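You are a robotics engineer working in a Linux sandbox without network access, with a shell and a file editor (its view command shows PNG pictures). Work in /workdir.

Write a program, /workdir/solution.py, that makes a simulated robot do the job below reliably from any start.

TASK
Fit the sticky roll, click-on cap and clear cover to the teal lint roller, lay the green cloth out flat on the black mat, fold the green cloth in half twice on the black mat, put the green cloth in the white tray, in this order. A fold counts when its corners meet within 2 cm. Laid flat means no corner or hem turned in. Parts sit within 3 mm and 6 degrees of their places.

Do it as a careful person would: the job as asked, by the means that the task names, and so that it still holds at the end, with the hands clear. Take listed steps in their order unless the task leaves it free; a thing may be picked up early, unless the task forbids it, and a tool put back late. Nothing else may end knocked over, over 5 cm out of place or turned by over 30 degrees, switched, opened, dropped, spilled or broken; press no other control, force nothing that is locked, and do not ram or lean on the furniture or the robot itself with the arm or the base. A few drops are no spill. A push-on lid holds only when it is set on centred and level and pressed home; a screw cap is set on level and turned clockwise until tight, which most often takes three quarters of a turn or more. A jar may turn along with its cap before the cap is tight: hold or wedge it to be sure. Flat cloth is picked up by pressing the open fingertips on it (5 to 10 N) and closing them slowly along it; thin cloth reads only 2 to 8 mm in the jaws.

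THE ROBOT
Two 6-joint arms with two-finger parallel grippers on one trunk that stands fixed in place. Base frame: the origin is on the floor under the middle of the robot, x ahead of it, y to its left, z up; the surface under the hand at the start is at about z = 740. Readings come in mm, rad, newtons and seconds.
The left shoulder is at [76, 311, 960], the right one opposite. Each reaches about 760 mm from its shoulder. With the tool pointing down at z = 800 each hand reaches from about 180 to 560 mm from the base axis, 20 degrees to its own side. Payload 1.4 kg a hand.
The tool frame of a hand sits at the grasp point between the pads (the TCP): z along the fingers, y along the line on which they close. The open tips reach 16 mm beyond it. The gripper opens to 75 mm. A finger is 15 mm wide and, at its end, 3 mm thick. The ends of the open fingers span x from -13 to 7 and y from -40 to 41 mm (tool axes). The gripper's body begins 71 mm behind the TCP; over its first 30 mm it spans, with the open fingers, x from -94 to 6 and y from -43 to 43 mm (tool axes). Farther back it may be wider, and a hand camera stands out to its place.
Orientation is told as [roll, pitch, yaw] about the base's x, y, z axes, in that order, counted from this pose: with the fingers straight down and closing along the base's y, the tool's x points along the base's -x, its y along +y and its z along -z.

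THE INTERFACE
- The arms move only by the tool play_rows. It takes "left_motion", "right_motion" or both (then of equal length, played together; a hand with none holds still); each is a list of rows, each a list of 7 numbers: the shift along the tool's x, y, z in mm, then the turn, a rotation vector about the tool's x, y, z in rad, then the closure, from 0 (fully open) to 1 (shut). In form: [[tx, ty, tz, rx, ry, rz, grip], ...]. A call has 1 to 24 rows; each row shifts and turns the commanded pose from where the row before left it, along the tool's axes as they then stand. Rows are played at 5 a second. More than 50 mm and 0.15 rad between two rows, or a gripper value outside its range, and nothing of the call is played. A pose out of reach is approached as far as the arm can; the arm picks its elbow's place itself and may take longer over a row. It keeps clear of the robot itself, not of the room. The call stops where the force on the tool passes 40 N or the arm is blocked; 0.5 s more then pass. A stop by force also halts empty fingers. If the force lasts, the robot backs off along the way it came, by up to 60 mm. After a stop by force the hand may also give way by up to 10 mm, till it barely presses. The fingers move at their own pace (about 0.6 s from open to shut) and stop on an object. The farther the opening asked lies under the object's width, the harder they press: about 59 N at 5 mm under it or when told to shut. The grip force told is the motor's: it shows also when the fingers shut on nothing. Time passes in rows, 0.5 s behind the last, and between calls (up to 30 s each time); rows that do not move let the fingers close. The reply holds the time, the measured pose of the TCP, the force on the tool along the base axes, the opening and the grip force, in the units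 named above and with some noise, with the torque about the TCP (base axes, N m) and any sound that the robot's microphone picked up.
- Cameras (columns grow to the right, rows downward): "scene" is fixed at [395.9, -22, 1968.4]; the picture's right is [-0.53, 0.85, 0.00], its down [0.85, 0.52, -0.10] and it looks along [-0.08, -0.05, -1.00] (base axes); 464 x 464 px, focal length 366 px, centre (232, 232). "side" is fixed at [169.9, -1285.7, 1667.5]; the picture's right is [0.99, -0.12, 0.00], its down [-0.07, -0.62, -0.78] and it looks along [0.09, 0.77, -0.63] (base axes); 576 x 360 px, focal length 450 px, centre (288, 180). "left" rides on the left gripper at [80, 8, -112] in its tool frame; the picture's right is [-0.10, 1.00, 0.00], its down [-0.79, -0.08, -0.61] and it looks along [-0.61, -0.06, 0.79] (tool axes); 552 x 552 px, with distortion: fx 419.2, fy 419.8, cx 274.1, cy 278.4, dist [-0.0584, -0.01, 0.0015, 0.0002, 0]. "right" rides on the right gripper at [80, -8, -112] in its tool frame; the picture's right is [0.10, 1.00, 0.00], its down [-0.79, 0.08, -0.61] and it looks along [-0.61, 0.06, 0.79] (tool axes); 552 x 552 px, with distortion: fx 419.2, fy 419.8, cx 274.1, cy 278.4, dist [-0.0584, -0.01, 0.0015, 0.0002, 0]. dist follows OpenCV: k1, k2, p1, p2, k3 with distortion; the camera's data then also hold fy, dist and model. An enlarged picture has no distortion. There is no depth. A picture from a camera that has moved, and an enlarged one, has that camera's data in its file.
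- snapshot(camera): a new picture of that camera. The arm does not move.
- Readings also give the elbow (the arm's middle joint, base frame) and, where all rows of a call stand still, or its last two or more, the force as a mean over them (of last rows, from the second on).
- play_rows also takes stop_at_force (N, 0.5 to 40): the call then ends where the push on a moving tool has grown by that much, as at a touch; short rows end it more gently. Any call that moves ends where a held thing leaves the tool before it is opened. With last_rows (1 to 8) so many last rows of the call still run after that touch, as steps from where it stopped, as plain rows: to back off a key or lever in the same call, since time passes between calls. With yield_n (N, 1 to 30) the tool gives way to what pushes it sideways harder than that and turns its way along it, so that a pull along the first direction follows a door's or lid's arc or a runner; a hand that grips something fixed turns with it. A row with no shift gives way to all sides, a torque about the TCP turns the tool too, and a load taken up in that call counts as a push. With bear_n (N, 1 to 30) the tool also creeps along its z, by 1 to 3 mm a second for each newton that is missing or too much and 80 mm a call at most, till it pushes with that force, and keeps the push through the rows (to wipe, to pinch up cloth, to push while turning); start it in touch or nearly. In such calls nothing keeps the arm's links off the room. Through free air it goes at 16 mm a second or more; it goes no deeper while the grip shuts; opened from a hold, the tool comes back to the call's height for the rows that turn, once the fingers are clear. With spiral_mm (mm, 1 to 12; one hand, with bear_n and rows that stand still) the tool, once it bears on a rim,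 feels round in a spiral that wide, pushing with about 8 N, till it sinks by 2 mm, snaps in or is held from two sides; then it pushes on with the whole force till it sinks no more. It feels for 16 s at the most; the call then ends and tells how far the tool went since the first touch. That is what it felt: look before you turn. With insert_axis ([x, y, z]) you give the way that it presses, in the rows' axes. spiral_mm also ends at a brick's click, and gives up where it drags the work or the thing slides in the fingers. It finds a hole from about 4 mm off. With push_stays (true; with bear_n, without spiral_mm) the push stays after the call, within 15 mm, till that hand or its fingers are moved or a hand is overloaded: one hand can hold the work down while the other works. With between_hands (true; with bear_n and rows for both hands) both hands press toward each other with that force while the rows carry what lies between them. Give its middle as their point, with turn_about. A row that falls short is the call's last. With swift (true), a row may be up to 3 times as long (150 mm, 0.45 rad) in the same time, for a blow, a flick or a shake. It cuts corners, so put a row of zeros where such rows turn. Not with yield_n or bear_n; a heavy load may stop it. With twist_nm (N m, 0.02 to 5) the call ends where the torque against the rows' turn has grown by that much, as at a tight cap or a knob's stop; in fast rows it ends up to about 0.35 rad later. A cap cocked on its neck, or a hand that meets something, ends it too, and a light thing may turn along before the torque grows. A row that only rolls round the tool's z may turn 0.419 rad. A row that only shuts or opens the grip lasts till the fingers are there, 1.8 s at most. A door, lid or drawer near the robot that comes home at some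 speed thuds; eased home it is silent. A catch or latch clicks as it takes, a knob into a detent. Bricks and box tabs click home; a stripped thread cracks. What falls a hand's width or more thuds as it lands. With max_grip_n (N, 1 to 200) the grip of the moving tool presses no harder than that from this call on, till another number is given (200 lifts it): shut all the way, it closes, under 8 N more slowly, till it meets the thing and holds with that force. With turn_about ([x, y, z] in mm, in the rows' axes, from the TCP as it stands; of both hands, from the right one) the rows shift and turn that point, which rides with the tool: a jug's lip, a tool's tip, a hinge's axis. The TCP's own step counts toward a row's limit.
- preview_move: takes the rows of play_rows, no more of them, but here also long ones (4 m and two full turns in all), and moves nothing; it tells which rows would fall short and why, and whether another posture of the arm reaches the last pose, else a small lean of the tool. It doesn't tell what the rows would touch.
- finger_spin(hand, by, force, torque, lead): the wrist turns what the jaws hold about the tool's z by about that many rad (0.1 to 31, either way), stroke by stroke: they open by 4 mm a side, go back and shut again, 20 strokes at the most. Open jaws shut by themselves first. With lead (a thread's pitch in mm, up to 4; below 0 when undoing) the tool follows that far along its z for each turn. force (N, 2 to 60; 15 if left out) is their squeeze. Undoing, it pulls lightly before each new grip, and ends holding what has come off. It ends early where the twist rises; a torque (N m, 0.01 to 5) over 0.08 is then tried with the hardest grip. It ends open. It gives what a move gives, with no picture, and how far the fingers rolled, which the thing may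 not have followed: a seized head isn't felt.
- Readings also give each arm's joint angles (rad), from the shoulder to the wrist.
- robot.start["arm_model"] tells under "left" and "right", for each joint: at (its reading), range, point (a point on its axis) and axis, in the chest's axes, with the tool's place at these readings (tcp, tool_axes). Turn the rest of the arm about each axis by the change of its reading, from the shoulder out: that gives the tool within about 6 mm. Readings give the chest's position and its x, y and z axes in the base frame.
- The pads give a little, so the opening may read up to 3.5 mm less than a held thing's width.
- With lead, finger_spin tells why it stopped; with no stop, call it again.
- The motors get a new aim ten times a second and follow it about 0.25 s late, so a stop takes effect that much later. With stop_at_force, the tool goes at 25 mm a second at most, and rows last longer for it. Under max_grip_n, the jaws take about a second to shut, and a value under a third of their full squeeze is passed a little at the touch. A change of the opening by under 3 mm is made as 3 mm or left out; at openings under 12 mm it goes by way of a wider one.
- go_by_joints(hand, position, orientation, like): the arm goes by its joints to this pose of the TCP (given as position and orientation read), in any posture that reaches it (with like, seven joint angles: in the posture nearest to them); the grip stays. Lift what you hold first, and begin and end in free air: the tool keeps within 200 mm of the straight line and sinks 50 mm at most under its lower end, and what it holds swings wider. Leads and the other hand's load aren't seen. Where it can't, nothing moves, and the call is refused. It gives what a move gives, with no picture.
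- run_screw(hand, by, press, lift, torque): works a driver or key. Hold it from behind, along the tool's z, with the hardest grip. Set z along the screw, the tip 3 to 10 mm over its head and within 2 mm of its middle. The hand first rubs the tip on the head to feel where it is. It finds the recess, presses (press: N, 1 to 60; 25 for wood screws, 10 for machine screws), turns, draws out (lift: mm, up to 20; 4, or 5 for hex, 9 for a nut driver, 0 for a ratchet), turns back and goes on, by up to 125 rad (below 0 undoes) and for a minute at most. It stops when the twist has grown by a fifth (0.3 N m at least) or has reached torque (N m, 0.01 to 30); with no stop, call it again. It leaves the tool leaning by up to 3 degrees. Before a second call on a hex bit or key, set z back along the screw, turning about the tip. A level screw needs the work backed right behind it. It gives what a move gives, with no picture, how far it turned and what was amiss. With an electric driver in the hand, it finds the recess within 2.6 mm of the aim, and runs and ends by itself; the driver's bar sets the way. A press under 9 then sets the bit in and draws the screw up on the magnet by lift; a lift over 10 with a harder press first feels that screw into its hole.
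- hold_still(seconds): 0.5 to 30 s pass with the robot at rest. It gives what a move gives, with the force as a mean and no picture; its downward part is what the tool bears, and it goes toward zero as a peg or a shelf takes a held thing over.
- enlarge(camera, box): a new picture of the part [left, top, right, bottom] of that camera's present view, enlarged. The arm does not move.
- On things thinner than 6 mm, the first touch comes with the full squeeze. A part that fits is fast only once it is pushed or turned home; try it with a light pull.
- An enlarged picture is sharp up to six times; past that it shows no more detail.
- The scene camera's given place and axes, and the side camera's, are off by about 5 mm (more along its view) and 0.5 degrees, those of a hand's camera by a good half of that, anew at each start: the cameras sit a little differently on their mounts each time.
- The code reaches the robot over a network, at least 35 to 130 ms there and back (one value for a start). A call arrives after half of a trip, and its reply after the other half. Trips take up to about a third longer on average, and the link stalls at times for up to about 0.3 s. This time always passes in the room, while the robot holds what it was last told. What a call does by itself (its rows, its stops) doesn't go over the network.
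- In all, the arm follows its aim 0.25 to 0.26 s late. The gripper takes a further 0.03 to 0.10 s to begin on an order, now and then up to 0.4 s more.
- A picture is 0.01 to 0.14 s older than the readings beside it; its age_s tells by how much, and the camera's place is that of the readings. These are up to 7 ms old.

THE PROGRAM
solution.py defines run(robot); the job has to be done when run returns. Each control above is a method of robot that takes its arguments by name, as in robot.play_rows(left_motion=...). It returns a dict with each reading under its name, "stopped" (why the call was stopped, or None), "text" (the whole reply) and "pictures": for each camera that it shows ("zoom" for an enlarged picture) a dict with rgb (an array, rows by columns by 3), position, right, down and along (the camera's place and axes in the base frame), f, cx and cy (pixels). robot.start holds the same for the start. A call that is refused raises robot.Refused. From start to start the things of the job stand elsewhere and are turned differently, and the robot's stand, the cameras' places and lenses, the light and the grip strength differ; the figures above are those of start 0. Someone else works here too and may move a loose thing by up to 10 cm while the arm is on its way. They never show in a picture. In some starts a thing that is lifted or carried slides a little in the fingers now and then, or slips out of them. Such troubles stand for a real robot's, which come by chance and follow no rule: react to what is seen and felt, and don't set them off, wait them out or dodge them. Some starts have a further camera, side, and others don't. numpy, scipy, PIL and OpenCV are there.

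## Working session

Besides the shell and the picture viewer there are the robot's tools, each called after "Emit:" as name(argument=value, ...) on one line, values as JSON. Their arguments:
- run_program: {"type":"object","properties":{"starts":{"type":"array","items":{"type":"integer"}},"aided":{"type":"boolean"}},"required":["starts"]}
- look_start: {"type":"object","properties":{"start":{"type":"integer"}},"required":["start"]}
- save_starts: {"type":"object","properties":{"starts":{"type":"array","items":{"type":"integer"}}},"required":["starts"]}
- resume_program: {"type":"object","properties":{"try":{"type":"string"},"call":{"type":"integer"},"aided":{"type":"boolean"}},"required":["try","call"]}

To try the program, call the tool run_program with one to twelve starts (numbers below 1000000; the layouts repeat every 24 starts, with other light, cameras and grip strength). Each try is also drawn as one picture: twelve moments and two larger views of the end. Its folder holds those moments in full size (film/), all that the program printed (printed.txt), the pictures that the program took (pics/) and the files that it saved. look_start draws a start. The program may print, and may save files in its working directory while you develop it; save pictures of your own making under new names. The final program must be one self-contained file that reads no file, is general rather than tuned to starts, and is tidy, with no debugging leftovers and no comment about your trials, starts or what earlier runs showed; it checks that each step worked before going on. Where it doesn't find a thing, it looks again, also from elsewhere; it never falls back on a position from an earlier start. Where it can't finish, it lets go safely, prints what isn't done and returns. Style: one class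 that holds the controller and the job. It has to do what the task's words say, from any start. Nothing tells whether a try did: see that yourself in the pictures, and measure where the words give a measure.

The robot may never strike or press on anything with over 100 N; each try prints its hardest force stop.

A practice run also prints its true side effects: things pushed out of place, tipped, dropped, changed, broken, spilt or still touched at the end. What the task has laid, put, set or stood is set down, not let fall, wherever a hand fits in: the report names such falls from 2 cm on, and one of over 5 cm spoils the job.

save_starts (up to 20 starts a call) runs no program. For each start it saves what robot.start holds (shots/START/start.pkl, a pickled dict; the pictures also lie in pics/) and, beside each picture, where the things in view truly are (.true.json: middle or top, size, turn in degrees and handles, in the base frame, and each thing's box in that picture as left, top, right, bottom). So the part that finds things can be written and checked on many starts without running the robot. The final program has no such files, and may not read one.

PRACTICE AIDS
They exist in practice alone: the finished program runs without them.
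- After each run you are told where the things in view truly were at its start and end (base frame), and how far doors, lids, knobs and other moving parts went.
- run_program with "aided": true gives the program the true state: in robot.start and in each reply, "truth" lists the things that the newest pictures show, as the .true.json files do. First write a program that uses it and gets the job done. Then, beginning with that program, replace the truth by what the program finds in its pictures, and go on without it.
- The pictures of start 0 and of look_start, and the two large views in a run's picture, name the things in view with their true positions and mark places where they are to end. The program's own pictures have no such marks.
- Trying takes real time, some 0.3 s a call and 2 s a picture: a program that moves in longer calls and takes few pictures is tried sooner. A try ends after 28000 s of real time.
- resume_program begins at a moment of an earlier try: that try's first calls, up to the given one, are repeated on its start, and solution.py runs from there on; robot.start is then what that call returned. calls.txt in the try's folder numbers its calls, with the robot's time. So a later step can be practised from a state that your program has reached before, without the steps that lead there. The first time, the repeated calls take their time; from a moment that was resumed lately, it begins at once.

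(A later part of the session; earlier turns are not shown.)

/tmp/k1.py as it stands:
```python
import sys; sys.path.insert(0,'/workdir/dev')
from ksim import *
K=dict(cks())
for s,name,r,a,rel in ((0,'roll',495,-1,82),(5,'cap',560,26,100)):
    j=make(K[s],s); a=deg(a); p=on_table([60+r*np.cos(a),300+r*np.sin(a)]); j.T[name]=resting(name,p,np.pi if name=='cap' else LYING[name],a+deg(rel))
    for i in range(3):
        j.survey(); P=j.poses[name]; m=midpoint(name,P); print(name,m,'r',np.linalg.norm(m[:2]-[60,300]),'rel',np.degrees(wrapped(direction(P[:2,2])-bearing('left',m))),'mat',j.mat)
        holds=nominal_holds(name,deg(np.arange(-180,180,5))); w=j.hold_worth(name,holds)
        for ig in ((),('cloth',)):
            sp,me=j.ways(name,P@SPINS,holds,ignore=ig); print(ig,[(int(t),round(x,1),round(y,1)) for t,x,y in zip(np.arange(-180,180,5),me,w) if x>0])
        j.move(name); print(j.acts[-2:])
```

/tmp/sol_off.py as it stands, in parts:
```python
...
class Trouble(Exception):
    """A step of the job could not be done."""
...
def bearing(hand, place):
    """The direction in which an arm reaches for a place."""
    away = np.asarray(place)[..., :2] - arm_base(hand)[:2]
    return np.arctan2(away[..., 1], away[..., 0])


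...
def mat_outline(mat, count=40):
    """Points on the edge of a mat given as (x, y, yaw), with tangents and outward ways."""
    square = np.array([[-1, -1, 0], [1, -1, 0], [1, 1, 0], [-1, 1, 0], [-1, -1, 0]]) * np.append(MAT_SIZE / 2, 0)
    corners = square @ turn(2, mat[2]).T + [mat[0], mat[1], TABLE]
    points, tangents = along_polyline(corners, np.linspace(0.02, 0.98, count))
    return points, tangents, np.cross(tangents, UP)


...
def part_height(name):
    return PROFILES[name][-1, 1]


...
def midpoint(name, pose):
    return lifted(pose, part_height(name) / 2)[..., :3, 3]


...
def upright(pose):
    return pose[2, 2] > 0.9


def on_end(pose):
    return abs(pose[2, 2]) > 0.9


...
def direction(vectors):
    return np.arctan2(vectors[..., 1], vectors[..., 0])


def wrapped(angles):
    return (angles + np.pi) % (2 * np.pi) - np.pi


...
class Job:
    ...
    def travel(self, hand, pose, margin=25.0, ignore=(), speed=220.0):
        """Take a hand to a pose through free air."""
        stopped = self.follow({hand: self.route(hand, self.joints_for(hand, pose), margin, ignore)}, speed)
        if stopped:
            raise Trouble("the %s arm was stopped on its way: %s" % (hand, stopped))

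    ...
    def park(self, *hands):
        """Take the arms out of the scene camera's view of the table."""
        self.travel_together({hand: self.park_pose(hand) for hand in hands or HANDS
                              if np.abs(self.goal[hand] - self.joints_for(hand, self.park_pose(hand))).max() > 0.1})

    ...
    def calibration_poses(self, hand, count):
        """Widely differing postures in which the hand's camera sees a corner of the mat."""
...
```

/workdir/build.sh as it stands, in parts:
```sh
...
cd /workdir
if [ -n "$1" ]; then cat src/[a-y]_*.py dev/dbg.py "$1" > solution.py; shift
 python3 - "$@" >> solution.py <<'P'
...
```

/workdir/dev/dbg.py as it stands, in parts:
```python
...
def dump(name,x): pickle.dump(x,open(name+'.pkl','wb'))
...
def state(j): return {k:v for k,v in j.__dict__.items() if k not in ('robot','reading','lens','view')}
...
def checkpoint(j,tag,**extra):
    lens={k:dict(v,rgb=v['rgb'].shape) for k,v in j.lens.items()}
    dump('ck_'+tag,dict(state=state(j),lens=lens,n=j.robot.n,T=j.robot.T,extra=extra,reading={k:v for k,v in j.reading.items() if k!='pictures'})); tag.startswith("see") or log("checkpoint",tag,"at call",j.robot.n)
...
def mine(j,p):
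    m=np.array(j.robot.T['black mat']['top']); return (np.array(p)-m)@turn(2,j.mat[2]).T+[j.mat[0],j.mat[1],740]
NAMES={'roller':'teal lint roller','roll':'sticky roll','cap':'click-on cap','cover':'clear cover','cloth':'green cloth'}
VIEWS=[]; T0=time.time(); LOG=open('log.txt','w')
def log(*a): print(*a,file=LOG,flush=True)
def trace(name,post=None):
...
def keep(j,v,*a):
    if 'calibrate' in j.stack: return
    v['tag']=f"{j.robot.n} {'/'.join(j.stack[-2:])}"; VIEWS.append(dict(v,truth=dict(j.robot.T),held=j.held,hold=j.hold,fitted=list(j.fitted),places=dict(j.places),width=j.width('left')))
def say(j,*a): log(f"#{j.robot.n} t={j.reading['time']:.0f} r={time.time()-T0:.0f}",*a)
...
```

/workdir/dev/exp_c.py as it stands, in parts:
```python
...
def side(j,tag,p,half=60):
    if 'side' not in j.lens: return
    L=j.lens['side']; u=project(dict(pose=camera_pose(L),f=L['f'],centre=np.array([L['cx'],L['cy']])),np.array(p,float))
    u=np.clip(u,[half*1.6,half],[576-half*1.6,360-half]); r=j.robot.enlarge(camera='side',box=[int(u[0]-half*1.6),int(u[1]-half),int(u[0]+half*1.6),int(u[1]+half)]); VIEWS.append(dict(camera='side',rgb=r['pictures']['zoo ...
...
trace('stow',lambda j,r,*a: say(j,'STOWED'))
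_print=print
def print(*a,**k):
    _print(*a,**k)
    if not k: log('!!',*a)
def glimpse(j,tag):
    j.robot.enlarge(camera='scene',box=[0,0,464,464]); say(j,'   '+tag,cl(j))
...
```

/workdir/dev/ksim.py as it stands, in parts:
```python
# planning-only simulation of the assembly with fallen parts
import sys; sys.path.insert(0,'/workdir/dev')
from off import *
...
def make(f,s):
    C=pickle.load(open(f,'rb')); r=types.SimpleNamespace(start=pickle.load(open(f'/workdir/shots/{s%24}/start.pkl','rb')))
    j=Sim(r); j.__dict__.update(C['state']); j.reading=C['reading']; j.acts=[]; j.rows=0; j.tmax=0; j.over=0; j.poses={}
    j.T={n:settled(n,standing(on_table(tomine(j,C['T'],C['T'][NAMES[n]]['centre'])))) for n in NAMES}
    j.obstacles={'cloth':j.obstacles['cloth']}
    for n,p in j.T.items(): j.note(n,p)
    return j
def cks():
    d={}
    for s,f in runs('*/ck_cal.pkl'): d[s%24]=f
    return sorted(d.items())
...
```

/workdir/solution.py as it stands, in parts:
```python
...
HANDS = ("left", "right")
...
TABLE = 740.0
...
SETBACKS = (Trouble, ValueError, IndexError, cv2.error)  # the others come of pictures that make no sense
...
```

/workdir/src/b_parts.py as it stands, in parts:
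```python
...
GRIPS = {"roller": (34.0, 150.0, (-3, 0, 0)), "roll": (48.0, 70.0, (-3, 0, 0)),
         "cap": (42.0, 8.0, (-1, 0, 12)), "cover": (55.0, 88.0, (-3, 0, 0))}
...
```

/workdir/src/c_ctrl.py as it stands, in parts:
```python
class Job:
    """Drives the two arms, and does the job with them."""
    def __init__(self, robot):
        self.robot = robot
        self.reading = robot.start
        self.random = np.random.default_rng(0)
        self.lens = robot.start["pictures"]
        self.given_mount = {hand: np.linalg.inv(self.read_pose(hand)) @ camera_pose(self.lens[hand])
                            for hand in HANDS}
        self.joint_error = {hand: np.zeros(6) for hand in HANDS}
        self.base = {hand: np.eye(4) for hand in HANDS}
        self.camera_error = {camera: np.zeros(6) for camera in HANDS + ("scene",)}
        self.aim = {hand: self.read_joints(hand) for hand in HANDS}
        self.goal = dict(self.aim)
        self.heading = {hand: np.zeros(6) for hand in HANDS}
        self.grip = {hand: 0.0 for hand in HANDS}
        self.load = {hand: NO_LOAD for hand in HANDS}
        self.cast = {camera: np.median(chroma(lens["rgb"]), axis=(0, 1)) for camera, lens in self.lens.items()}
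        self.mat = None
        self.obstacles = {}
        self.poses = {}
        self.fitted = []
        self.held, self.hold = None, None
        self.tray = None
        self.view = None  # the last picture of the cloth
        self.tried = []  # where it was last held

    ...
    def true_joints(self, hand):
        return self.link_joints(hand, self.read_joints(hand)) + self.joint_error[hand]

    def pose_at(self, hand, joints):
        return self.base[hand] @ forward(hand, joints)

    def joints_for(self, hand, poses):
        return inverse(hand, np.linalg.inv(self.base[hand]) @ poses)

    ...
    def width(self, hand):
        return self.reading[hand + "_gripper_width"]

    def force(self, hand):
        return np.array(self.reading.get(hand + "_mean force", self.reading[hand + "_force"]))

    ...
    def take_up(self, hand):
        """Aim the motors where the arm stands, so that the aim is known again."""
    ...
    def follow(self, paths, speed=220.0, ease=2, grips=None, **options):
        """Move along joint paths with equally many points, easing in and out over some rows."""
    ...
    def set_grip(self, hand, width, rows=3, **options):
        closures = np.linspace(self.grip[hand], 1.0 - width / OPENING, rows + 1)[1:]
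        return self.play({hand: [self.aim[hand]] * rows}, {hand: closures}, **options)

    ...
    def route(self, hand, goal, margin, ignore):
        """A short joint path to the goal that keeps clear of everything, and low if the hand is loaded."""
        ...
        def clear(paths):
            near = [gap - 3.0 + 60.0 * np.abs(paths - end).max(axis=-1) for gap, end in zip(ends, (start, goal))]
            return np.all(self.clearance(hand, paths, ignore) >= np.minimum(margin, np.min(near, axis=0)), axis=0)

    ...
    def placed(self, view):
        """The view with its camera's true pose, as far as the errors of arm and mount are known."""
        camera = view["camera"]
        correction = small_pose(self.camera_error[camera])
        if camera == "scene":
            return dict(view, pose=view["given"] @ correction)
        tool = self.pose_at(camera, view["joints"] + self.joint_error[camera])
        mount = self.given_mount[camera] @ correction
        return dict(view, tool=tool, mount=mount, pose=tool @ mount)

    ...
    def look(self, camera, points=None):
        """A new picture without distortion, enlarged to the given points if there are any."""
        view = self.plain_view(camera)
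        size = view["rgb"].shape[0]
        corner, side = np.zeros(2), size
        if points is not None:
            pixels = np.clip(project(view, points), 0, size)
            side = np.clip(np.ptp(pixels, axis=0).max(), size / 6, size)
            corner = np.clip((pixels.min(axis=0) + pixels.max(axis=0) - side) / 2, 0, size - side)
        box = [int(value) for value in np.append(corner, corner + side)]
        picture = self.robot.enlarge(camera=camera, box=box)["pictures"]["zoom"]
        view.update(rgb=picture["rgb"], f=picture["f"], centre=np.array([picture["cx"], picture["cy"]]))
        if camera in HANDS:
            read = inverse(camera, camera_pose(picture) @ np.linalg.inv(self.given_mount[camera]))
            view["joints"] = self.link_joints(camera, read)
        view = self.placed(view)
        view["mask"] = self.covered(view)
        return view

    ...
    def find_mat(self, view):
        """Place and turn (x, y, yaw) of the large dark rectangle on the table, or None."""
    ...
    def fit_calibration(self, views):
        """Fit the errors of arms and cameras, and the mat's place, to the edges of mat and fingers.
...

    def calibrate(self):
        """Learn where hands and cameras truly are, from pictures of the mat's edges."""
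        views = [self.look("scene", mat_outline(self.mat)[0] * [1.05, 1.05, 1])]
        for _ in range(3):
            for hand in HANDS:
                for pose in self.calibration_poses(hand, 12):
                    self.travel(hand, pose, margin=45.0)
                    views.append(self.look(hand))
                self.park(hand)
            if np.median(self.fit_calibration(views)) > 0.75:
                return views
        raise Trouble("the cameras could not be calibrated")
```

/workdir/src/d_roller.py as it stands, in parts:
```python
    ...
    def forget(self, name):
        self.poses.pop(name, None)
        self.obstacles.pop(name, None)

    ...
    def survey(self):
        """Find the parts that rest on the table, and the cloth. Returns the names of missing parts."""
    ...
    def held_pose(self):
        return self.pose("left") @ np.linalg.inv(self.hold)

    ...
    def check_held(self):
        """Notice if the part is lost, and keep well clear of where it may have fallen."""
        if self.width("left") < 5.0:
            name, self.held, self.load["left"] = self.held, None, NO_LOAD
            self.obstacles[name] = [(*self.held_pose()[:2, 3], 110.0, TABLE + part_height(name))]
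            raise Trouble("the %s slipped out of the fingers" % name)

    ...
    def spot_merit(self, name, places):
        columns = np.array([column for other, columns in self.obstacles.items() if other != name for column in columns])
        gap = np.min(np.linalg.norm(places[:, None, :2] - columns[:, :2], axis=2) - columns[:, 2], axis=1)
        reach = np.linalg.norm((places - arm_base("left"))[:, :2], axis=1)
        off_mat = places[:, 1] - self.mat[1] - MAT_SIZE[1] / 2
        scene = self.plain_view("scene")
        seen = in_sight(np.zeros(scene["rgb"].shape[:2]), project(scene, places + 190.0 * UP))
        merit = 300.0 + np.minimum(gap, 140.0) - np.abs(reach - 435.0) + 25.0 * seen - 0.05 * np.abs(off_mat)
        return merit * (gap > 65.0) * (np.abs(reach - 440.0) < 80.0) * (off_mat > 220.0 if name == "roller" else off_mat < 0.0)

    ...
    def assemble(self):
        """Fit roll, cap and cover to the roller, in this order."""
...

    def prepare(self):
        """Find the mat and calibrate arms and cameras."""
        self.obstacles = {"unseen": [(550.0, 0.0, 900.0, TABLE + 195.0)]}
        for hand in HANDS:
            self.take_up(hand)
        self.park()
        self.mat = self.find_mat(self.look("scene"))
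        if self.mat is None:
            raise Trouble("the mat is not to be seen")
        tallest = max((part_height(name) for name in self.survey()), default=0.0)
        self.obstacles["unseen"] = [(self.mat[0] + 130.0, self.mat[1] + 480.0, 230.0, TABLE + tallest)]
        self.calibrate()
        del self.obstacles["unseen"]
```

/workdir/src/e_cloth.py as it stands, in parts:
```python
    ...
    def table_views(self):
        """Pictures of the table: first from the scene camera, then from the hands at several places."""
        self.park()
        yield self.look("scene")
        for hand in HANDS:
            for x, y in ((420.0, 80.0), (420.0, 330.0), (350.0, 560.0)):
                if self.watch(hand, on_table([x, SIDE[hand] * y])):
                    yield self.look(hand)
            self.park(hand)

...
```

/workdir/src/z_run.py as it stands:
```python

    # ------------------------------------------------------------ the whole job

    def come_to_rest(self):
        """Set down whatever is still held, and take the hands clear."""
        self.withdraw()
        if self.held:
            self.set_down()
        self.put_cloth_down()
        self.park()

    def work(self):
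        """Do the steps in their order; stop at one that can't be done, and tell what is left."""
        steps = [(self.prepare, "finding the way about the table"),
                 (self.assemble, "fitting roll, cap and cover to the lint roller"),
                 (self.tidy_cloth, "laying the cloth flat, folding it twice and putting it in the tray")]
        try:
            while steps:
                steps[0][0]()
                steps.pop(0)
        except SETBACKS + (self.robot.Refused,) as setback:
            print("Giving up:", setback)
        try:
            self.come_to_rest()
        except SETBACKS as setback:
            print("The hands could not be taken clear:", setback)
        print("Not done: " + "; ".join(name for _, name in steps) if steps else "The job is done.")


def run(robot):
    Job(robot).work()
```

```bash
cd /workdir && python3 - <<'P'
s=open('src/d_roller.py').read()
s=s.replace('''        merit = 300.0 + np.minimum(gap, 140.0) - np.abs(reach - 435.0) + 25.0 * seen - 0.05 * np.abs(off_mat)
''','''        cramped = np.maximum(0.0, 380.0 - places[:, 0]) * (off_mat < 0.0)
        merit = 300.0 + np.minimum(gap, 140.0) - np.abs(reach - 435.0) + 25.0 * seen - 0.05 * np.abs(off_mat) - cramped
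''')
open('src/d_roller.py','w').write(s)
P
python3 /tmp/k1.py | grep -v '^(' ; (timeout 280 python3 dev/ksim.py cover 22 5 > /tmp/a.txt 2>&1 &  timeout 280 python3 dev/ksim.py plain > /tmp/b.txt 2>&1; wait); cat /tmp/a.txt /tmp/b.txt | sed 's/take //g; s/roll [0-9]*, FIT, cap [0-9]*, FIT//' | cut -c1-150
```

```text
roll [554.92 291.36 764.  ] r 495.00000000000006 rel -98.0 mat [ 469.62 -205.27   -0.  ]
['take roll 70', 'put 90']
roll [369.62 -65.27 764.  ] r 478.83503294296844 rel -180.0 mat [ 469.62 -205.27   -0.  ]
['take roll 40', 'put 0']
roll [369.62 -65.27 790.  ] r 478.8350329429684 rel 49.71371507735915 mat [ 469.62 -205.27   -0.  ]
['take roll 30', 'put 0']
cap [563.32 545.49 746.5 ] r 560.0 rel 99.99999999999999 mat [ 433.2  -204.78   -0.  ]
['take cap 140', 'put 100']
cap [473.2   35.22 761.  ] r 490.7532210623478 rel 75.00000000000001 mat [ 433.2  -204.78   -0.  ]
['take cap 85', 'put 90']
cap [473.2   35.22 761.  ] r 490.7532210623477 rel -180.0 mat [ 433.2  -204.78   -0.  ]
['take cap 60', 'put 25']
OK   s10 r540 a11 rel-88 gap94 | cover 75, put 0, roller 55, put 0, , cover 30, FIT | [] rows 484 cpu 2 route 0.1 over 14
OK   s12 r342 a-31 rel-150 gap158 | cover 75, put 0, roller 40, put 0, , cover 30, FIT | [] rows 475 cpu 2 route 0.2 over 8
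OK   s3 r563 a41 rel-80 gap162 | cover 85, put 8, roller 30, put 0, , cover 30, FIT | [] rows 489 cpu 3 route 0.5 over 22
OK   s10 r458 a26 rel176 gap59 | cover 55, put 0, roller 55, put 0, , cover 30, FIT | [] rows 486 cpu 2 route 0.4 over 43
OK   s23 r401 a44 rel159 gap183 | cover 45, put 0, roller 30, put 0, , cover 30, FIT | [] rows 475 cpu 5 route 2.3 over 61
OK   s8 r507 a43 rel-141 gap251 | cover 45, put 0, , cover 35, FIT | [] rows 398 cpu 6 route 3.6 over 94
OK   s8 r557 a-33 rel108 gap72 | cover 45, put 0, , cover 35, FIT | [] rows 402 cpu 3 route 0.4 over 29
OK   s14 r412 a-22 rel93 gap5 | cover 65, put 0, , cover 35, FIT | [] rows 389 cpu 3 route 0.3 over 8
OK   s9 r538 a-14 rel-51 gap40 | cover 95, put 100, cover 60, put 0, roller 45, put 0, , cover 30, FIT | [] rows 586 cpu 3 route 0.1 over 13
OK   s7 r538 a11 rel-8 gap136 | cover 115, put 90, cover 65, put 0, roller 30, put 0, , cover 30, FIT | [] rows 611 cpu 4 route 0.4 over 10
OK   s23 r434 a49 rel-29 gap233 | cover 85, put 8, roller 30, put 0, , cover 30, FIT | [] rows 496 cpu 5 route 2.2 over 75
OK   s3 r497 a-25 rel95 gap61 | cover 70, put 0, roller 30, put 0, , cover 30, FIT | [] rows 464 cpu 2 route 0.3 over 0
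OK   s13 r428 a37 rel-147 gap8 | cover 65, put 0, roller 30, put 0, , cover 30, FIT | [] rows 483 cpu 3 route 0.8 over 52
OK   s10 r432 a37 rel-80 gap100 | cover 65, put 0, roller 55, put 0, , cover 30, FIT | [] rows 484 cpu 2 route 0.2 over 17
OK   s0 r489 a50 rel127 gap336 | cover 45, put 0, roller 30, put 0, , cover 30, FIT | [] rows 522 cpu 4 route 1.9 over 51
OK   s11 r518 a38 rel-163 gap158 | cover 45, put 0, roller 30, put 0, , cover 30, FIT | [] rows 499 cpu 4 route 1.8 over 65
OK   s5 r550 a1 rel18 gap29 | cover 115, put 90, cover 85, put 90, cover 65, put 8, roller 30, put 0, , cover 30, FIT | [] rows 687 cpu 8 route 0.5 ov
OK   s11 r455 a51 rel-117 gap162 | cover 60, put 0, roller 30, put 0, , cover 30, FIT | [] rows 507 cpu 4 route 2.2 over 154
OK   s6 r573 a48 rel-110 gap195 | cover 70, put 0, roller 30, put 0, , cover 30, FIT | [] rows 493 cpu 3 route 1.6 over 103
OK   s6 r587 a-18 rel134 gap64 | cover 55, put 0, roller 30, put 0, , cover 30, FIT | [] rows 492 cpu 3 route 0.6 over 52
OK   s0 r397 a9 rel10 gap15 | cover 85, put 8, roller 30, put 0, , cover 30, FIT | [] rows 509 cpu 6 route 3.3 over 103
OK   s2 r358 a43 rel-122 gap110 | cover 60, put 0, roller 30, put 0, , cover 30, FIT | [] rows 483 cpu 3 route 1.5 over 63
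OK   0 | roller 30, put 0, , cover 30, FIT | [] rows 382 cpu 1 route 0.3 over 14
OK   1 | roller 30, put 0, , cover 60, put 0, cover 30, FIT | [] rows 452 cpu 1 route 0.2 over 19
OK   2 | roller 30, put 0, , cover 30, FIT | [] rows 363 cpu 2 route 1.1 over 93
OK   3 | roller 30, put 0, , cover 30, FIT | [] rows 368 cpu 1 route 0.2 over 13
OK   4 | roller 30, put 0, , cover 50, FIT | [] rows 375 cpu 1 route 0.2 over 9
OK   5 | roller 30, put 0, , cover 30, FIT | [] rows 361 cpu 1 route 0.1 over 3
OK   6 | roller 30, put 0, , cover 30, FIT | [] rows 354 cpu 1 route 0.3 over 45
OK   7 | roller 30, put 0, , cover 30, FIT | [] rows 373 cpu 1 route 0.6 over 57
OK   8 | , cover 35, FIT | [] rows 274 cpu 0 route 0.1 over 0
OK   9 | roller 45, put 0, , cover 30, FIT | [] rows 363 cpu 0 route 0.0 over 13
OK   10 | roller 55, put 0, , cover 30, FIT | [] rows 361 cpu 0 route 0.1 over 14
OK   11 | roller 30, put 0, , cover 35, FIT | [] rows 368 cpu 0 route 0.0 over 0
OK   12 | roller 40, put 0, , cover 30, FIT | [] rows 366 cpu 1 route 0.3 over 32
OK   13 | roller 30, put 0, , cover 30, FIT | [] rows 356 cpu 1 route 0.6 over 57
OK   14 | roll 70, put 0, , cover 35, FIT | [] rows 398 cpu 1 route 0.4 over 113
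OK   23 | roller 30, put 0, , cover 60, put 0, cover 30, FIT | [] rows 460 cpu 1 route 0.6 over 74
```

```bash
cd /workdir && cat > /tmp/k2.py <<'P'
import sys; sys.path.insert(0,'/workdir/dev')
from ksim import *
for s,f in cks():
    out=[]
    for tall in (0,183):
        j=make(f,s); j.obstacles["unseen"] = [(j.mat[0] + 130.0, j.mat[1] + 480.0, 230.0, TABLE + tall)]
        for h in HANDS:
            try:
                P=j.calibration_poses(h,12); n=len({tuple(p[:3,3]) for p in P}); bad=0
                for p in P:
                    try: j.travel(h,p,margin=45.)
                    except Trouble: bad+=1
                j.park(h); out.append((n,bad))
            except Exception as e: out.append(repr(e)[:30])
    print(s,j.mat[:2],out,round(j.tmax,1),flush=True)
P
python3 /tmp/k2.py
```

```text
0 [ 469.62 -205.27] [(12, 0), (12, 0), (12, 0), (12, 0)] 0.1
1 [474.52 -55.61] [(12, 0), (12, 0), (12, 0), (12, 0)] 0.1
2 [ 479.49 -109.46] [(12, 0), (12, 0), (12, 0), (12, 0)] 0.1
3 [474.4  -50.95] [(12, 0), (12, 0), (12, 0), (12, 0)] 0.2
4 [ 471.95 -156.03] [(12, 0), (12, 0), (12, 0), (12, 0)] 0.2
5 [ 433.2  -204.78] [(12, 0), (12, 0), (12, 0), (12, 0)] 0.1
6 [478.01 -53.78] [(12, 0), (12, 0), (12, 0), (12, 0)] 0.2
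7 [ 427.66 -103.92] [(12, 0), (12, 0), (12, 0), (12, 0)] 0.1
8 [ 420.23 -205.44] [(12, 0), (12, 0), (9, 0), (12, 0)] 0.2
9 [535.67 -49.95] [(12, 0), (12, 0), (12, 0), (12, 0)] 0.1
10 [ 426.53 -104.98] [(12, 0), (12, 0), (12, 0), (12, 0)] 0.1
11 [ 417.23 -104.52] [(12, 0), (12, 0), (12, 0), (12, 0)] 0.2
12 [428.03  -3.7 ] [(12, 0), (12, 0), (12, 0), (12, 0)] 0.2
13 [475.66 -56.36] [(12, 0), (12, 0), (12, 0), (12, 0)] 0.1
14 [ 479.26 -152.5 ] [(12, 0), (12, 0), (12, 0), (12, 0)] 0.1
23 [ 519.92 -152.19] [(12, 0), (12, 0), (12, 0), (12, 0)] 0.1
```

```bash
cd /workdir && python3 - <<'P'
s=open('src/c_ctrl.py').read()
s=s.replace('''self.camera_error = {camera: np.zeros(6) for camera in HANDS + ("scene",)}''','''self.camera_error = {camera: np.zeros(6) for camera in self.lens}''')
s=s.replace('''        if camera == "scene":
            return dict(view, pose=view["given"] @ correction)''','''        if camera not in HANDS:
            return dict(view, pose=view["given"] @ correction)''')
s=s.replace('''        size = view["rgb"].shape[0]
''','''        size = np.array(view["rgb"].shape[1::-1])
''')
a=s.index('    def calibrate(self)')
s=s[:a]+'''    def calibrate(self):
        """Learn where hands and cameras truly are, from pictures of the mat's edges."""
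        views = [self.look("scene", mat_outline(self.mat)[0] * [1.05, 1.05, 1])]
        for _ in range(3):
            for hand in HANDS:
                for pose in self.calibration_poses(hand, 12):
                    self.travel(hand, pose, margin=45.0)
                    views.append(self.look(hand))
                self.park(hand)
            if np.median(self.fit_calibration(views)) > 0.75:
                return
        raise Trouble("the cameras could not be calibrated")
'''
open('src/c_ctrl.py','w').write(s)
s=open('src/e_cloth.py').read()
s=s.replace('''"""Pictures of the table: first from the scene camera, then from the hands at several places."""''','''"""Pictures of the table: from the scene camera, from the hands at several places, and from the side."""''')
s=s.replace('''            self.park(hand)

    def see_cloth''','''            self.park(hand)
        if "side" in self.lens:
            yield self.look("side")

    def see_cloth''')
open('src/e_cloth.py','w').write(s)
s=open('src/d_roller.py').read()
a=s.index('    def prepare(self)')
s=s[:a].rstrip()+'\n'
open('src/d_roller.py','w').write(s)
s=open('src/z_run.py').read()
s=s.replace('''    def come_to_rest(self):''','''    def see_mat(self):
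        for view in self.table_views():
            self.mat = self.find_mat(view)
            if self.mat is not None:
                return
        raise Trouble("the mat is not to be seen")

    def prepare(self):
        """Find the mat and the things about it, and calibrate arms and cameras."""
        for _ in range(3):
            try:
                self.obstacles = {"unseen": [(550.0, 0.0, 900.0, TABLE + 195.0)]}
                for hand in HANDS:
                    self.take_up(hand)
                self.see_mat()
                tallest = max((part_height(name) for name in self.survey()), default=0.0)
                self.obstacles["unseen"] = [(self.mat[0] + 130.0, self.mat[1] + 480.0, 230.0, TABLE + tallest)]
                self.calibrate()
                return self.forget("unseen")
            except SETBACKS as setback:
                print("Trying again:", setback)
        raise Trouble("the robot could not find its way about the table")

    def come_to_rest(self):''')
a=s.index('\n\ndef run(robot)')
open('src/y_job.py','w').write(s[:a])
open('src/z_run.py','w').write(s[a:])
s=open('dev/dbg.py').read()
s=s.replace('places=dict(j.places)','poses=dict(j.poses)')
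open('dev/dbg.py','w').write(s)
P
cat > dev/tr_asm.py <<'P'
def terr(j,n,p):
    t=j.robot.T.get(NAMES[n]); return '' if t is None else f"err {midpoint(n,p)[:2]-mine(j,t['centre'])[:2]} true tilt {t['tilt']}"
def pinfo(n,p): return f"{np.round(midpoint(n,p)).astype(int).tolist()} tip {np.degrees(np.arccos(np.clip(p[2,2],-1,1))):.0f}"+('' if on_end(p) else f" rel {np.degrees(wrapped(direction(p[:2,2])-bearing('left',p[:3,3]))):.0f}")
def holdinfo(H): return f"hold u,y,v {H[:3,3]} tilt {np.degrees(np.arctan2(np.hypot(H[0,2],H[1,2]),-H[2,2])):.1f} roll {np.degrees(H[2,1]):.1f}"
trace('measure',lambda j,r,v,n,*a,**k: say(j,'measure',v['camera'],n,pinfo(n,r[0]),round(r[1],2),terr(j,n,r[0])) if v['camera']!='scene' and 'find' not in j.stack else 0)
trace('find',lambda j,r,v,n,*a: say(j,' find',v['camera'],n,r and (pinfo(n,j.poses[n]),terr(j,n,j.poses[n]))) if not r or not upright(j.poses[n]) or j.robot.T.get(NAMES[n],{}).get('tilt',0)>5 else 0)
trace('survey',lambda j,r: (say(j,'survey missing',r,{k:p[:2,3].round() for k,p in j.poses.items()}),checkpoint(j,'see_s%d'%j.robot.n),save_data(j)))
trace('take',lambda j,r,n,*a: say(j,'took',n,j.width('left'),holdinfo(j.hold)))
trace('inspect_held',lambda j,r,*a: say(j,'inspect',holdinfo(j.hold)))
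trace('step',lambda j,r,*a: LOWER.append((j.held_pose()[:3,3]-j.poses['roller'][:3,3],j.force('left'))) if 'lower_on' in j.stack else 0)
LOWER=[]
trace('push_down',lambda j,r,h,f: say(j,' push',f[-1],j.held_pose()[:3,3]-j.poses['roller'][:3,3],j.force('left'),j.width('left')) if j.held and f[-1]>0 else 0)
def lowered(j,r,*a):
    if not r:
        for x in LOWER: log('     ',*x)
    LOWER.clear(); say(j,'lower_on',r)
trace('lower_on',lowered); trace('sight'); trace('set_down',lambda j,r,*a: say(j,'set down',{k:pinfo(k,p) for k,p in j.poses.items()}))
trace('height_on_roller',lambda j,r,n: say(j,'height',n,r,j.robot.T.get(NAMES[n],{}).get('centre'),j.robot.T.get(NAMES['roller'],{}).get('centre')))
trace('withdraw',lambda j,r: say(j,'withdraw'))
trace('fit',lambda j,r,n: checkpoint(j,n))
def save_data(j): dump('data',dict(state=state(j),v=VIEWS))
_print=print
def print(*a,**k):
    _print(*a,**k)
    if not k: log('!!',*a)
P
python3 - <<'P'
s=open('/workdir/dev/tr_cl.py').read()
a=s.index('_print=print'); b=s.index('def glimpse')
open('/workdir/dev/tr_cl.py','w').write(s[:a]+s[b:])
P
cat > dev/e8.py <<'P'
# drop parts on purpose while they are carried, then let the program recover
def dropping_carry(j,pose):
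    name=j.held
    if name not in j.todrop: return CARRY(j,pose)
    j.todrop.remove(name)
    path=j.route('left',j.joints_for('left',pose@j.hold),20.0,())
    play=j.play; frac=j.drng.uniform(.4,.8)
    def dropping(aims,grips=None,**k):
        n=len(aims['left']); at=max(1,int(frac*n)); m=min(n,at+3)
        log('DROP',name,'from',(j.pose_at('left',aims['left'][at])@np.linalg.inv(j.hold))[:3,3])
        return play({'left':aims['left'][:m]},{'left':[1.0]*at+[1-(GRIPS[name][0]+14)/75]*(m-at)})
    j.play=dropping
    try: j.follow({'left':path},220.0)
    finally: del j.play
    j.goal['left']=j.true_joints('left'); j.take_up('left'); j.set_grip('left',0,rows=8); j.check_held()
CARRY=Job.carry_part; Job.carry_part=dropping_carry
@guarded
def run(j):
    j.drng=np.random.default_rng(int(abs(j.mat[0])*1000)); j.todrop=['roll','cap','cover']+['roller']*(j.drng.random()<.5)
    j.assemble(); j.park(); print('assembled')
P
cat dev/tr_asm.py dev/e8.py > dev/exp_c.py; ./build.sh dev/exp_c.py
```

```text
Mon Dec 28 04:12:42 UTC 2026
```

Emit:
run_program(starts=[1,3,6,9], aided=true)

```text
start 1: the program ran to its end; ended at 276 s after 184 calls; force stops 0; side effects: none; picture: runs/046_start1/film.png
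truly, at the start (base frame, mm): teal lint roller middle [517.0, 256.0, 832.0], turned -90.0 degrees; sticky roll middle [554.0, 386.0, 790.0], turned -176.0 degrees; clear cover middle [763.0, 245.0, 800.0], turned -118.0 degrees; click-on cap middle [592.0, 293.0, 746.0], turned 97.0 degrees; green cloth middle [345.0, 325.0, 762.0], its own corners [[265.0, 375.0, 749.0], [332.0, 283.0, 741.0], [306.0, 234.0, 775.0], [436.0, 426.0, 742.0]], 23% lying open; black mat top [475.0, -55.0, 740.0], turned -90.0 degrees; cloth tray top [385.0, -435.0, 744.0], turned -90.0 degrees
truly, at the end (base frame, mm): teal lint roller middle [391.0, 584.0, 832.0], turned -56.0 degrees; sticky roll middle [392.0, 584.0, 864.0], turned -148.0 degrees; clear cover middle [763.0, 245.0, 800.0], turned -118.0 degrees; click-on cap middle [442.0, 546.0, 746.0], turned 131.0 degrees; green cloth middle [346.0, 325.0, 762.0], its own corners [[265.0, 375.0, 749.0], [332.0, 283.0, 741.0], [305.0, 234.0, 775.0], [437.0, 433.0, 742.0]], 24% lying open; black mat top [475.0, -55.0, 740.0], turned -90.0 degrees; cloth tray top [385.0, -435.0, 744.0], turned -90.0 degrees; white tray middle [385.0, -435.0, 752.0], turned -90.0 degrees
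Trying again: the roller slipped out of the fingers
Looking at the roller: the roll slipped out of the fingers
Trying again: the roll is not on the roller
Looking at the roller: the cap slipped out of the fingers
Trying again: the cap is not on the roller
Trying again: the cap is out of reach
Trying again: the cap is out of reach
Trying again: the cap is out of reach
Trying again: the cap is out of reach
Trying again: the cap is out of reach
Trying again: the cap is out of reach
Trying again: the cap is out of reach
Trying again: the cap is out of reach
Trying again: the cap is out of reach
Trying again: the cap is out of reach
Trying again: the cap is out of reach
Trying again: the cap is out of reach
Trying again: the cap is out of reach
Trying again: the cap is out of reach
Trying again: the cap is out of reach
Trying again: the cap is out of reach
Trying again: the cap is out of reach
Trying again: the cap is out of reach
Trying again: the cap is out of reach
Traceback (most recent call last):
  File "solution.py", line 2241, in run
    try: j=begin(robot); f(j)
                         ~^^^
  File "solution.py", line 2289, in run
    j.assemble(); j.park(); print('assembled')
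    ~~~~~~~~~~^^
  File "solution.py", line 1708, in assemble
    raise Trouble("the lint roller could not be put together")
<run_path>.Trouble: the lint roller could not be put together

start 3: the program ran to its end; ended at 387 s after 254 calls; force stops 0; side effects: none; picture: runs/046_start3/film.png
truly, at the start (base frame, mm): teal lint roller middle [495.0, 330.0, 832.0], turned -89.0 degrees; sticky roll middle [578.0, 299.0, 790.0], turned -163.0 degrees; clear cover middle [637.0, 213.0, 800.0], turned -152.0 degrees; click-on cap middle [460.0, 214.0, 746.0], turned 173.0 degrees; green cloth middle [336.0, 345.0, 762.0], its own corners [[248.0, 387.0, 745.0], [332.0, 299.0, 742.0], [273.0, 286.0, 769.0], [427.0, 469.0, 744.0]], 23% lying open; black mat top [475.0, -55.0, 740.0], turned -90.0 degrees; cloth tray top [385.0, -435.0, 744.0], turned -90.0 degrees
truly, at the end (base frame, mm): teal lint roller middle [562.0, 426.0, 832.0], turned -77.0 degrees; sticky roll middle [563.0, 426.0, 864.0], turned -164.0 degrees; clear cover middle [563.0, 427.0, 874.0], turned -128.0 degrees; click-on cap middle [562.0, 426.0, 921.0], turned 136.0 degrees; green cloth middle [336.0, 345.0, 762.0], its own corners [[248.0, 387.0, 745.0], [332.0, 299.0, 742.0], [273.0, 286.0, 769.0], [427.0, 469.0, 744.0]], 23% lying open; black mat top [475.0, -55.0, 740.0], turned -90.0 degrees; cloth tray top [385.0, -435.0, 744.0], turned -90.0 degrees; white tray middle [385.0, -435.0, 752.0], turned -90.0 degrees
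Looking at the roller: the roll slipped out of the fingers
Trying again: the roll is not on the roller
Looking at the roller: the cap slipped out of the fingers
Trying again: the cap is not on the roller
Looking at the roller: the cover slipped out of the fingers
Trying again: the cover is not on the roller
assembled

start 6: the program ran to its end; ended at 508 s after 349 calls; force stops 0; side effects: none; picture: runs/046_start6/film.png
truly, at the start (base frame, mm): teal lint roller middle [489.0, 229.0, 832.0], turned 110.0 degrees; sticky roll middle [536.0, 339.0, 790.0], turned -42.0 degrees; clear cover middle [597.0, 251.0, 800.0], turned -68.0 degrees; click-on cap middle [481.0, 440.0, 746.0], turned 120.0 degrees; green cloth middle [332.0, 335.0, 763.0], its own corners [[244.0, 374.0, 742.0], [328.0, 300.0, 742.0], [258.0, 300.0, 756.0], [427.0, 454.0, 745.0]], 22% lying open; black mat top [475.0, -55.0, 740.0], turned -90.0 degrees; cloth tray top [385.0, -435.0, 744.0], turned -90.0 degrees
truly, at the end (base frame, mm): teal lint roller middle [319.0, 650.0, 832.0], turned 174.0 degrees; sticky roll middle [319.0, 651.0, 864.0], turned 4.0 degrees; clear cover middle [319.0, 652.0, 874.0], turned -11.0 degrees; click-on cap middle [319.0, 650.0, 921.0], turned 146.0 degrees; green cloth middle [332.0, 335.0, 763.0], its own corners [[244.0, 374.0, 742.0], [328.0, 300.0, 742.0], [258.0, 300.0, 756.0], [427.0, 454.0, 745.0]], 22% lying open; black mat top [475.0, -55.0, 740.0], turned -90.0 degrees; cloth tray top [385.0, -435.0, 744.0], turned -90.0 degrees; white tray middle [385.0, -435.0, 752.0], turned -90.0 degrees
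Looking at the roller: the roll slipped out of the fingers
Trying again: the roll is not on the roller
Looking at the roller: the cap slipped out of the fingers
Trying again: the cap is not on the roller
Trying again: the fingers missed the cap
Trying again: the cap is not as it was seen
Trying again: the fingers missed the cap
Trying again: the fingers missed the cap
Trying again: the fingers missed the cap
Looking at the roller: the cover slipped out of the fingers
Trying again: the cover is not on the roller
assembled

start 9: the program ran to its end; ended at 438 s after 264 calls; force stops 0; side effects: none; picture: runs/046_start9/film.png
truly, at the start (base frame, mm): teal lint roller middle [675.0, 341.0, 832.0], turned 175.0 degrees; sticky roll middle [513.0, 330.0, 790.0], turned 177.0 degrees; clear cover middle [537.0, 225.0, 800.0], turned -127.0 degrees; click-on cap middle [626.0, 260.0, 746.0], turned -120.0 degrees; green cloth middle [387.0, 342.0, 763.0], its own corners [[299.0, 391.0, 747.0], [380.0, 298.0, 742.0], [321.0, 285.0, 769.0], [482.0, 465.0, 744.0]], 24% lying open; black mat top [525.0, -55.0, 740.0], turned -90.0 degrees; cloth tray top [435.0, -435.0, 744.0], turned -90.0 degrees
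truly, at the end (base frame, mm): teal lint roller middle [353.0, 612.0, 832.0], turned -140.0 degrees; sticky roll middle [354.0, 613.0, 864.0], turned -140.0 degrees; clear cover middle [355.0, 613.0, 874.0], turned -157.0 degrees; click-on cap middle [353.0, 612.0, 921.0], turned -22.0 degrees; green cloth middle [387.0, 343.0, 762.0], its own corners [[299.0, 391.0, 747.0], [380.0, 298.0, 742.0], [321.0, 286.0, 770.0], [482.0, 464.0, 743.0]], 24% lying open; black mat top [525.0, -55.0, 740.0], turned -90.0 degrees; cloth tray top [435.0, -435.0, 744.0], turned -90.0 degrees
Looking at the roller: the roll slipped out of the fingers
Trying again: the roll is not on the roller
Looking at the roller: the cap slipped out of the fingers
Trying again: the cap is not on the roller
Looking at the roller: the cover slipped out of the fingers
Trying again: the cover is not on the roller
assembled
```

```bash
cd /workdir && for s in 1 6; do echo == $s; grep -v 'push\|inspect' runs/046_start$s/log.txt | sed 's/array//g' | cut -c1-220 | head -$((s==1?36:75)); done; grep -h 'find\|DROP' runs/046_start[39]/log.txt | cut -c1-200
```

```text
== 1
#5 t=6 r=14 survey missing [] {'roller': ([515., 244.]), 'roll': ([551., 372.]), 'cap': ([589., 279.]), 'cover': ([757., 233.])}
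checkpoint cal at call 58
#59 t=98 r=99 survey missing [] {'roller': ([517., 255.]), 'roll': ([554., 385.]), 'cap': ([591., 292.]), 'cover': ([760., 244.])}
#62 t=110 r=102 measure left roller [517, 255, 831] tip 0 0.85 err [ 0.6 -0.6] true tilt 0
#67 t=117 r=107 took roller 33.0 hold u,y,v [ -1.4   0.  148.6] tilt 29.7 roll 0.0
DROP roller from [461.9 495.4 791.7]
!! Trying again: the roller slipped out of the fingers
#73 t=128 r=117 withdraw
#75 t=130 r=119 survey missing [] {'roll': ([554., 385.]), 'cap': ([591., 291.]), 'cover': ([760., 244.]), 'roller': ([450., 442.])}
#78 t=135 r=123 measure left roller [453, 443, 832] tip 0 0.57 err [5.  3.2] true tilt 3
#83 t=143 r=130 took roller 33.0 hold u,y,v [ -3.5   0.  147.1] tilt 29.6 roll 0.0
#89 t=154 r=141 set down {'roll': '[554, 385, 790] tip 0', 'cap': '[591, 291, 746] tip 0', 'cover': '[760, 244, 800] tip 0', 'roller': '[391, 585, 832] tip 0'}
#91 t=156 r=144 survey missing [] {'roll': ([554., 385.]), 'cap': ([591., 291.]), 'cover': ([760., 244.]), 'roller': ([389., 582.])}
#94 t=161 r=148 measure left roll [554, 386, 789] tip 0 0.76 err [0.6 0.6] true tilt 0
#99 t=170 r=155 took roll 45.9 hold u,y,v [-1.6  0.  68.6] tilt 24.8 roll 0.0
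DROP roll from [476.5 475.6 891.7]
  #100 play_rows t=171.6: heard: thud
!! Looking at the roller: the roll slipped out of the fingers
#107 t=184 r=167 measure left roller [390, 583, 830] tip 0 0.4 err [1.1 1.1] true tilt 0
#107 t=184 r=167 height roll None [486.0, 456.0, 790.0] [390.0, 583.0, 832.0]
!! Trying again: the roll is not on the roller
#107 t=184 r=167 withdraw
#109 t=187 r=171 survey missing [] {'cap': ([591., 292.]), 'cover': ([760., 244.]), 'roller': ([389., 582.]), 'roll': ([485., 455.])}
#112 t=193 r=177 measure left roll [486, 456, 789] tip 0 0.85 err [1.  0.8] true tilt 0
#116 t=201 r=183 took roll 45.1 hold u,y,v [-1.7  0.  68.4] tilt 25.2 roll 0.0
#118 t=204 r=188 measure left roller [391, 584, 829] tip 0 0.83 err [1.2 1.7] true tilt 0
#137 t=221 r=207 lower_on True
#144 t=229 r=214 measure left roller [391, 585, 831] tip 0 0.74 err [0.9 1.1] true tilt 0
#144 t=229 r=214 height roll 0.2995848044923832 [392.0, 584.0, 864.0] [391.0, 584.0, 832.0]
checkpoint roll at call 144
#146 t=232 r=217 survey missing [] {'cap': ([591., 291.]), 'cover': ([760., 244.]), 'roller': ([391., 583.])}
#149 t=238 r=221 measure left cap [592, 293, 745] tip 0 0.98 err [0.6 0.7] true tilt 0
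#156 t=247 r=227 took cap 40.9 hold u,y,v [-4.8  0.  18. ] tilt 24.8 roll 0.0
DROP cap from [421.6 569.3 967.4]
  #157 play_rows t=250.3: heard: thud
!! Looking at the roller: the cap slipped out of the fingers
== 6
#5 t=6 r=14 survey missing [] {'roller': ([494., 235.]), 'roll': ([541., 344.]), 'cap': ([488., 445.]), 'cover': ([601., 256.])}
checkpoint cal at call 58
#59 t=99 r=100 survey missing [] {'roller': ([492., 231.]), 'roll': ([539., 342.]), 'cap': ([485., 443.]), 'cover': ([600., 252.])}
#62 t=111 r=104 measure left roller [491, 232, 833] tip 0 0.9 err [-1.4  0.7] true tilt 0
#68 t=119 r=109 took roller 33.1 hold u,y,v [  0.1   0.  149.3] tilt 29.7 roll 0.0
#75 t=134 r=121 set down {'roll': '[539, 342, 790] tip 0', 'cap': '[485, 443, 746] tip 0', 'cover': '[600, 252, 800] tip 0', 'roller': '[316, 647, 832] tip 0'}
#77 t=136 r=123  find scene roller False
#78 t=136 r=124  find scene roller False
#79 t=136 r=125  find scene roller False
#81 t=139 r=128 survey missing [] {'roll': ([539., 342.]), 'cap': ([485., 443.]), 'cover': ([599., 253.]), 'roller': ([319., 648.])}
#84 t=143 r=133 measure left roll [539, 341, 791] tip 0 0.87 err [-0.8 -0. ] true tilt 0
#89 t=151 r=141 took roll 46.4 hold u,y,v [-2.8  0.  69.1] tilt 29.7 roll 0.0
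DROP roll from [387.1 540.2 921.2]
  #90 play_rows t=153.6: heard: thud
!! Looking at the roller: the roll slipped out of the fingers
#97 t=165 r=153 measure left roller [318, 648, 832] tip 0 0.47 err [-1.   1.1] true tilt 0
#97 t=165 r=153 height roll None [410.0, 520.0, 790.0] [315.0, 645.0, 832.0]
!! Trying again: the roll is not on the roller
#97 t=165 r=153 withdraw
#99 t=167 r=155  find scene roller False
#100 t=167 r=159  find scene roller False
#101 t=167 r=160  find scene roller False
#103 t=172 r=162 survey missing [] {'cap': ([485., 443.]), 'cover': ([600., 253.]), 'roller': ([318., 648.]), 'roll': ([414., 523.])}
#106 t=176 r=166 measure left roll [413, 523, 790] tip 0 0.81 err [-1.   0.4] true tilt 0
#110 t=183 r=173 took roll 46.4 hold u,y,v [-4.2  0.  67.3] tilt 24.6 roll 0.0
#112 t=186 r=178 measure left roller [318, 649, 831] tip 0 0.8 err [-1.5  1.2] true tilt 0
#131 t=202 r=197 lower_on True
#138 t=211 r=205 measure left roller [320, 652, 832] tip 0 0.75 err [-0.9  0.4] true tilt 0
#138 t=211 r=205 height roll 0.30817509933604015 [317.0, 650.0, 864.0] [317.0, 649.0, 832.0]
checkpoint roll at call 138
#140 t=214 r=207  find scene roller False
#141 t=214 r=208  find scene roller False
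#142 t=214 r=209  find scene roller False
#144 t=217 r=211 survey missing [] {'cap': ([485., 443.]), 'cover': ([600., 253.]), 'roller': ([320., 652.])}
#147 t=221 r=214 measure left cap [484, 444, 747] tip 0 1.0 err [-0.5  1.4] true tilt 0
#152 t=228 r=219 took cap 40.7 hold u,y,v [-4.4  0.  19. ] tilt 19.6 roll 0.0
DROP cap from [367.7 617.5 938.4]
  #153 play_rows t=230.8: heard: thud
!! Looking at the roller: the cap slipped out of the fingers
#160 t=242 r=228 measure left roller [319, 651, 832] tip 0 0.75 err [-1.8 -0.1] true tilt 0
#160 t=242 r=228 height cap None [392.0, 601.0, 746.0] [317.0, 649.0, 832.0]
!! Trying again: the cap is not on the roller
#160 t=242 r=228 withdraw
#162 t=244 r=229  find scene roller False
#162 t=244 r=230  find scene cap ('[401, 597, 761] tip 90 rel 62', 'err [ 5.  -6.6] true tilt 0')
#163 t=244 r=231  find scene roller False
#164 t=244 r=231  find scene roller False
#166 t=247 r=233 survey missing [] {'cover': ([599., 253.]), 'roller': ([321., 652.]), 'cap': ([403., 590.])}
#169 t=255 r=240 measure left cap [396, 608, 761] tip 90 rel 65 0.47 err [-0.3  4.5] true tilt 0
!! Trying again: the fingers missed the cap
#175 t=268 r=246 withdraw
#177 t=273 r=250  find scene roller False
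#177 t=273 r=250  find scene cap ('[400, 593, 761] tip 90 rel 72', 'err [  4.3 -10.7] true tilt 0')
#178 t=273 r=251  find scene roller False
#179 t=273 r=251  find scene roller False
#181 t=276 r=253 survey missing [] {'cover': ([599., 253.]), 'roller': ([320., 652.]), 'cap': ([403., 587.])}
#184 t=283 r=260 measure left cap [395, 603, 760] tip 90 rel 69 0.38 err [-1.  -0.5] true tilt 0
!! Trying again: the cap is not as it was seen
#185 t=283 r=261 withdraw
#187 t=289 r=265  find scene roller False
#187 t=289 r=265  find scene cap ('[401, 591, 761] tip 90 rel 81', 'err [  4.8 -11.9] true tilt 0')
#188 t=289 r=266  find scene roller False
#189 t=289 r=266  find scene roller False
#191 t=292 r=269 survey missing [] {'cover': ([599., 253.]), 'roller': ([320., 652.]), 'cap': ([404., 586.])}
#194 t=299 r=275 measure left cap [398, 595, 760] tip 90 rel 83 0.43 err [ 2.2 -8.7] true tilt 0
!! Trying again: the fingers missed the cap
#202 t=313 r=282 withdraw
#204 t=318 r=285  find scene roller False
#204 t=318 r=285  find scene cap ('[402, 592, 761] tip 90 rel 87', 'err [  5.7 -11.5] true tilt 0')
#205 t=318 r=286  find scene roller False
#206 t=318 r=286  find scene roller False
#208 t=321 r=288 survey missing [] {'cover': ([599., 253.]), 'roller': ([320., 652.]), 'cap': ([406., 587.])}
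#211 t=328 r=295 measure left cap [402, 600, 761] tip 90 rel 87 0.43 err [ 5.6 -3.6] true tilt 0
!! Trying again: the fingers missed the cap
#220 t=343 r=305 withdraw
#73 t=125 r=115  find scene roller False
#74 t=125 r=116  find scene roller False
#75 t=125 r=117  find scene roller False
DROP roll from [363.6 626.9 961. ]
#95 t=159 r=146  find scene roller False
#95 t=159 r=148  find scene roll False
#96 t=159 r=150  find scene roller False
#96 t=159 r=151  find scene roll False
#97 t=159 r=153  find scene roller False
#97 t=159 r=155  find scene roll False
DROP cap from [566.6 366.6 932.8]
DROP cover from [599.3 298.2 883.3]
DROP roll from [455.2 453.4 877.9]
DROP cap from [519.3 512.9 920.4]
DROP cover from [415.7 489.3 926.8]
#192 t=313 r=288  find scene cover ('[434, 554, 768] tip 90 rel 68', 'err [-0.1  1.1] true tilt 90')
#209 t=351 r=322  find scene cover ('[416, 67, 768] tip 90 rel -127', 'err [-1.1  0. ] true tilt 90')
```

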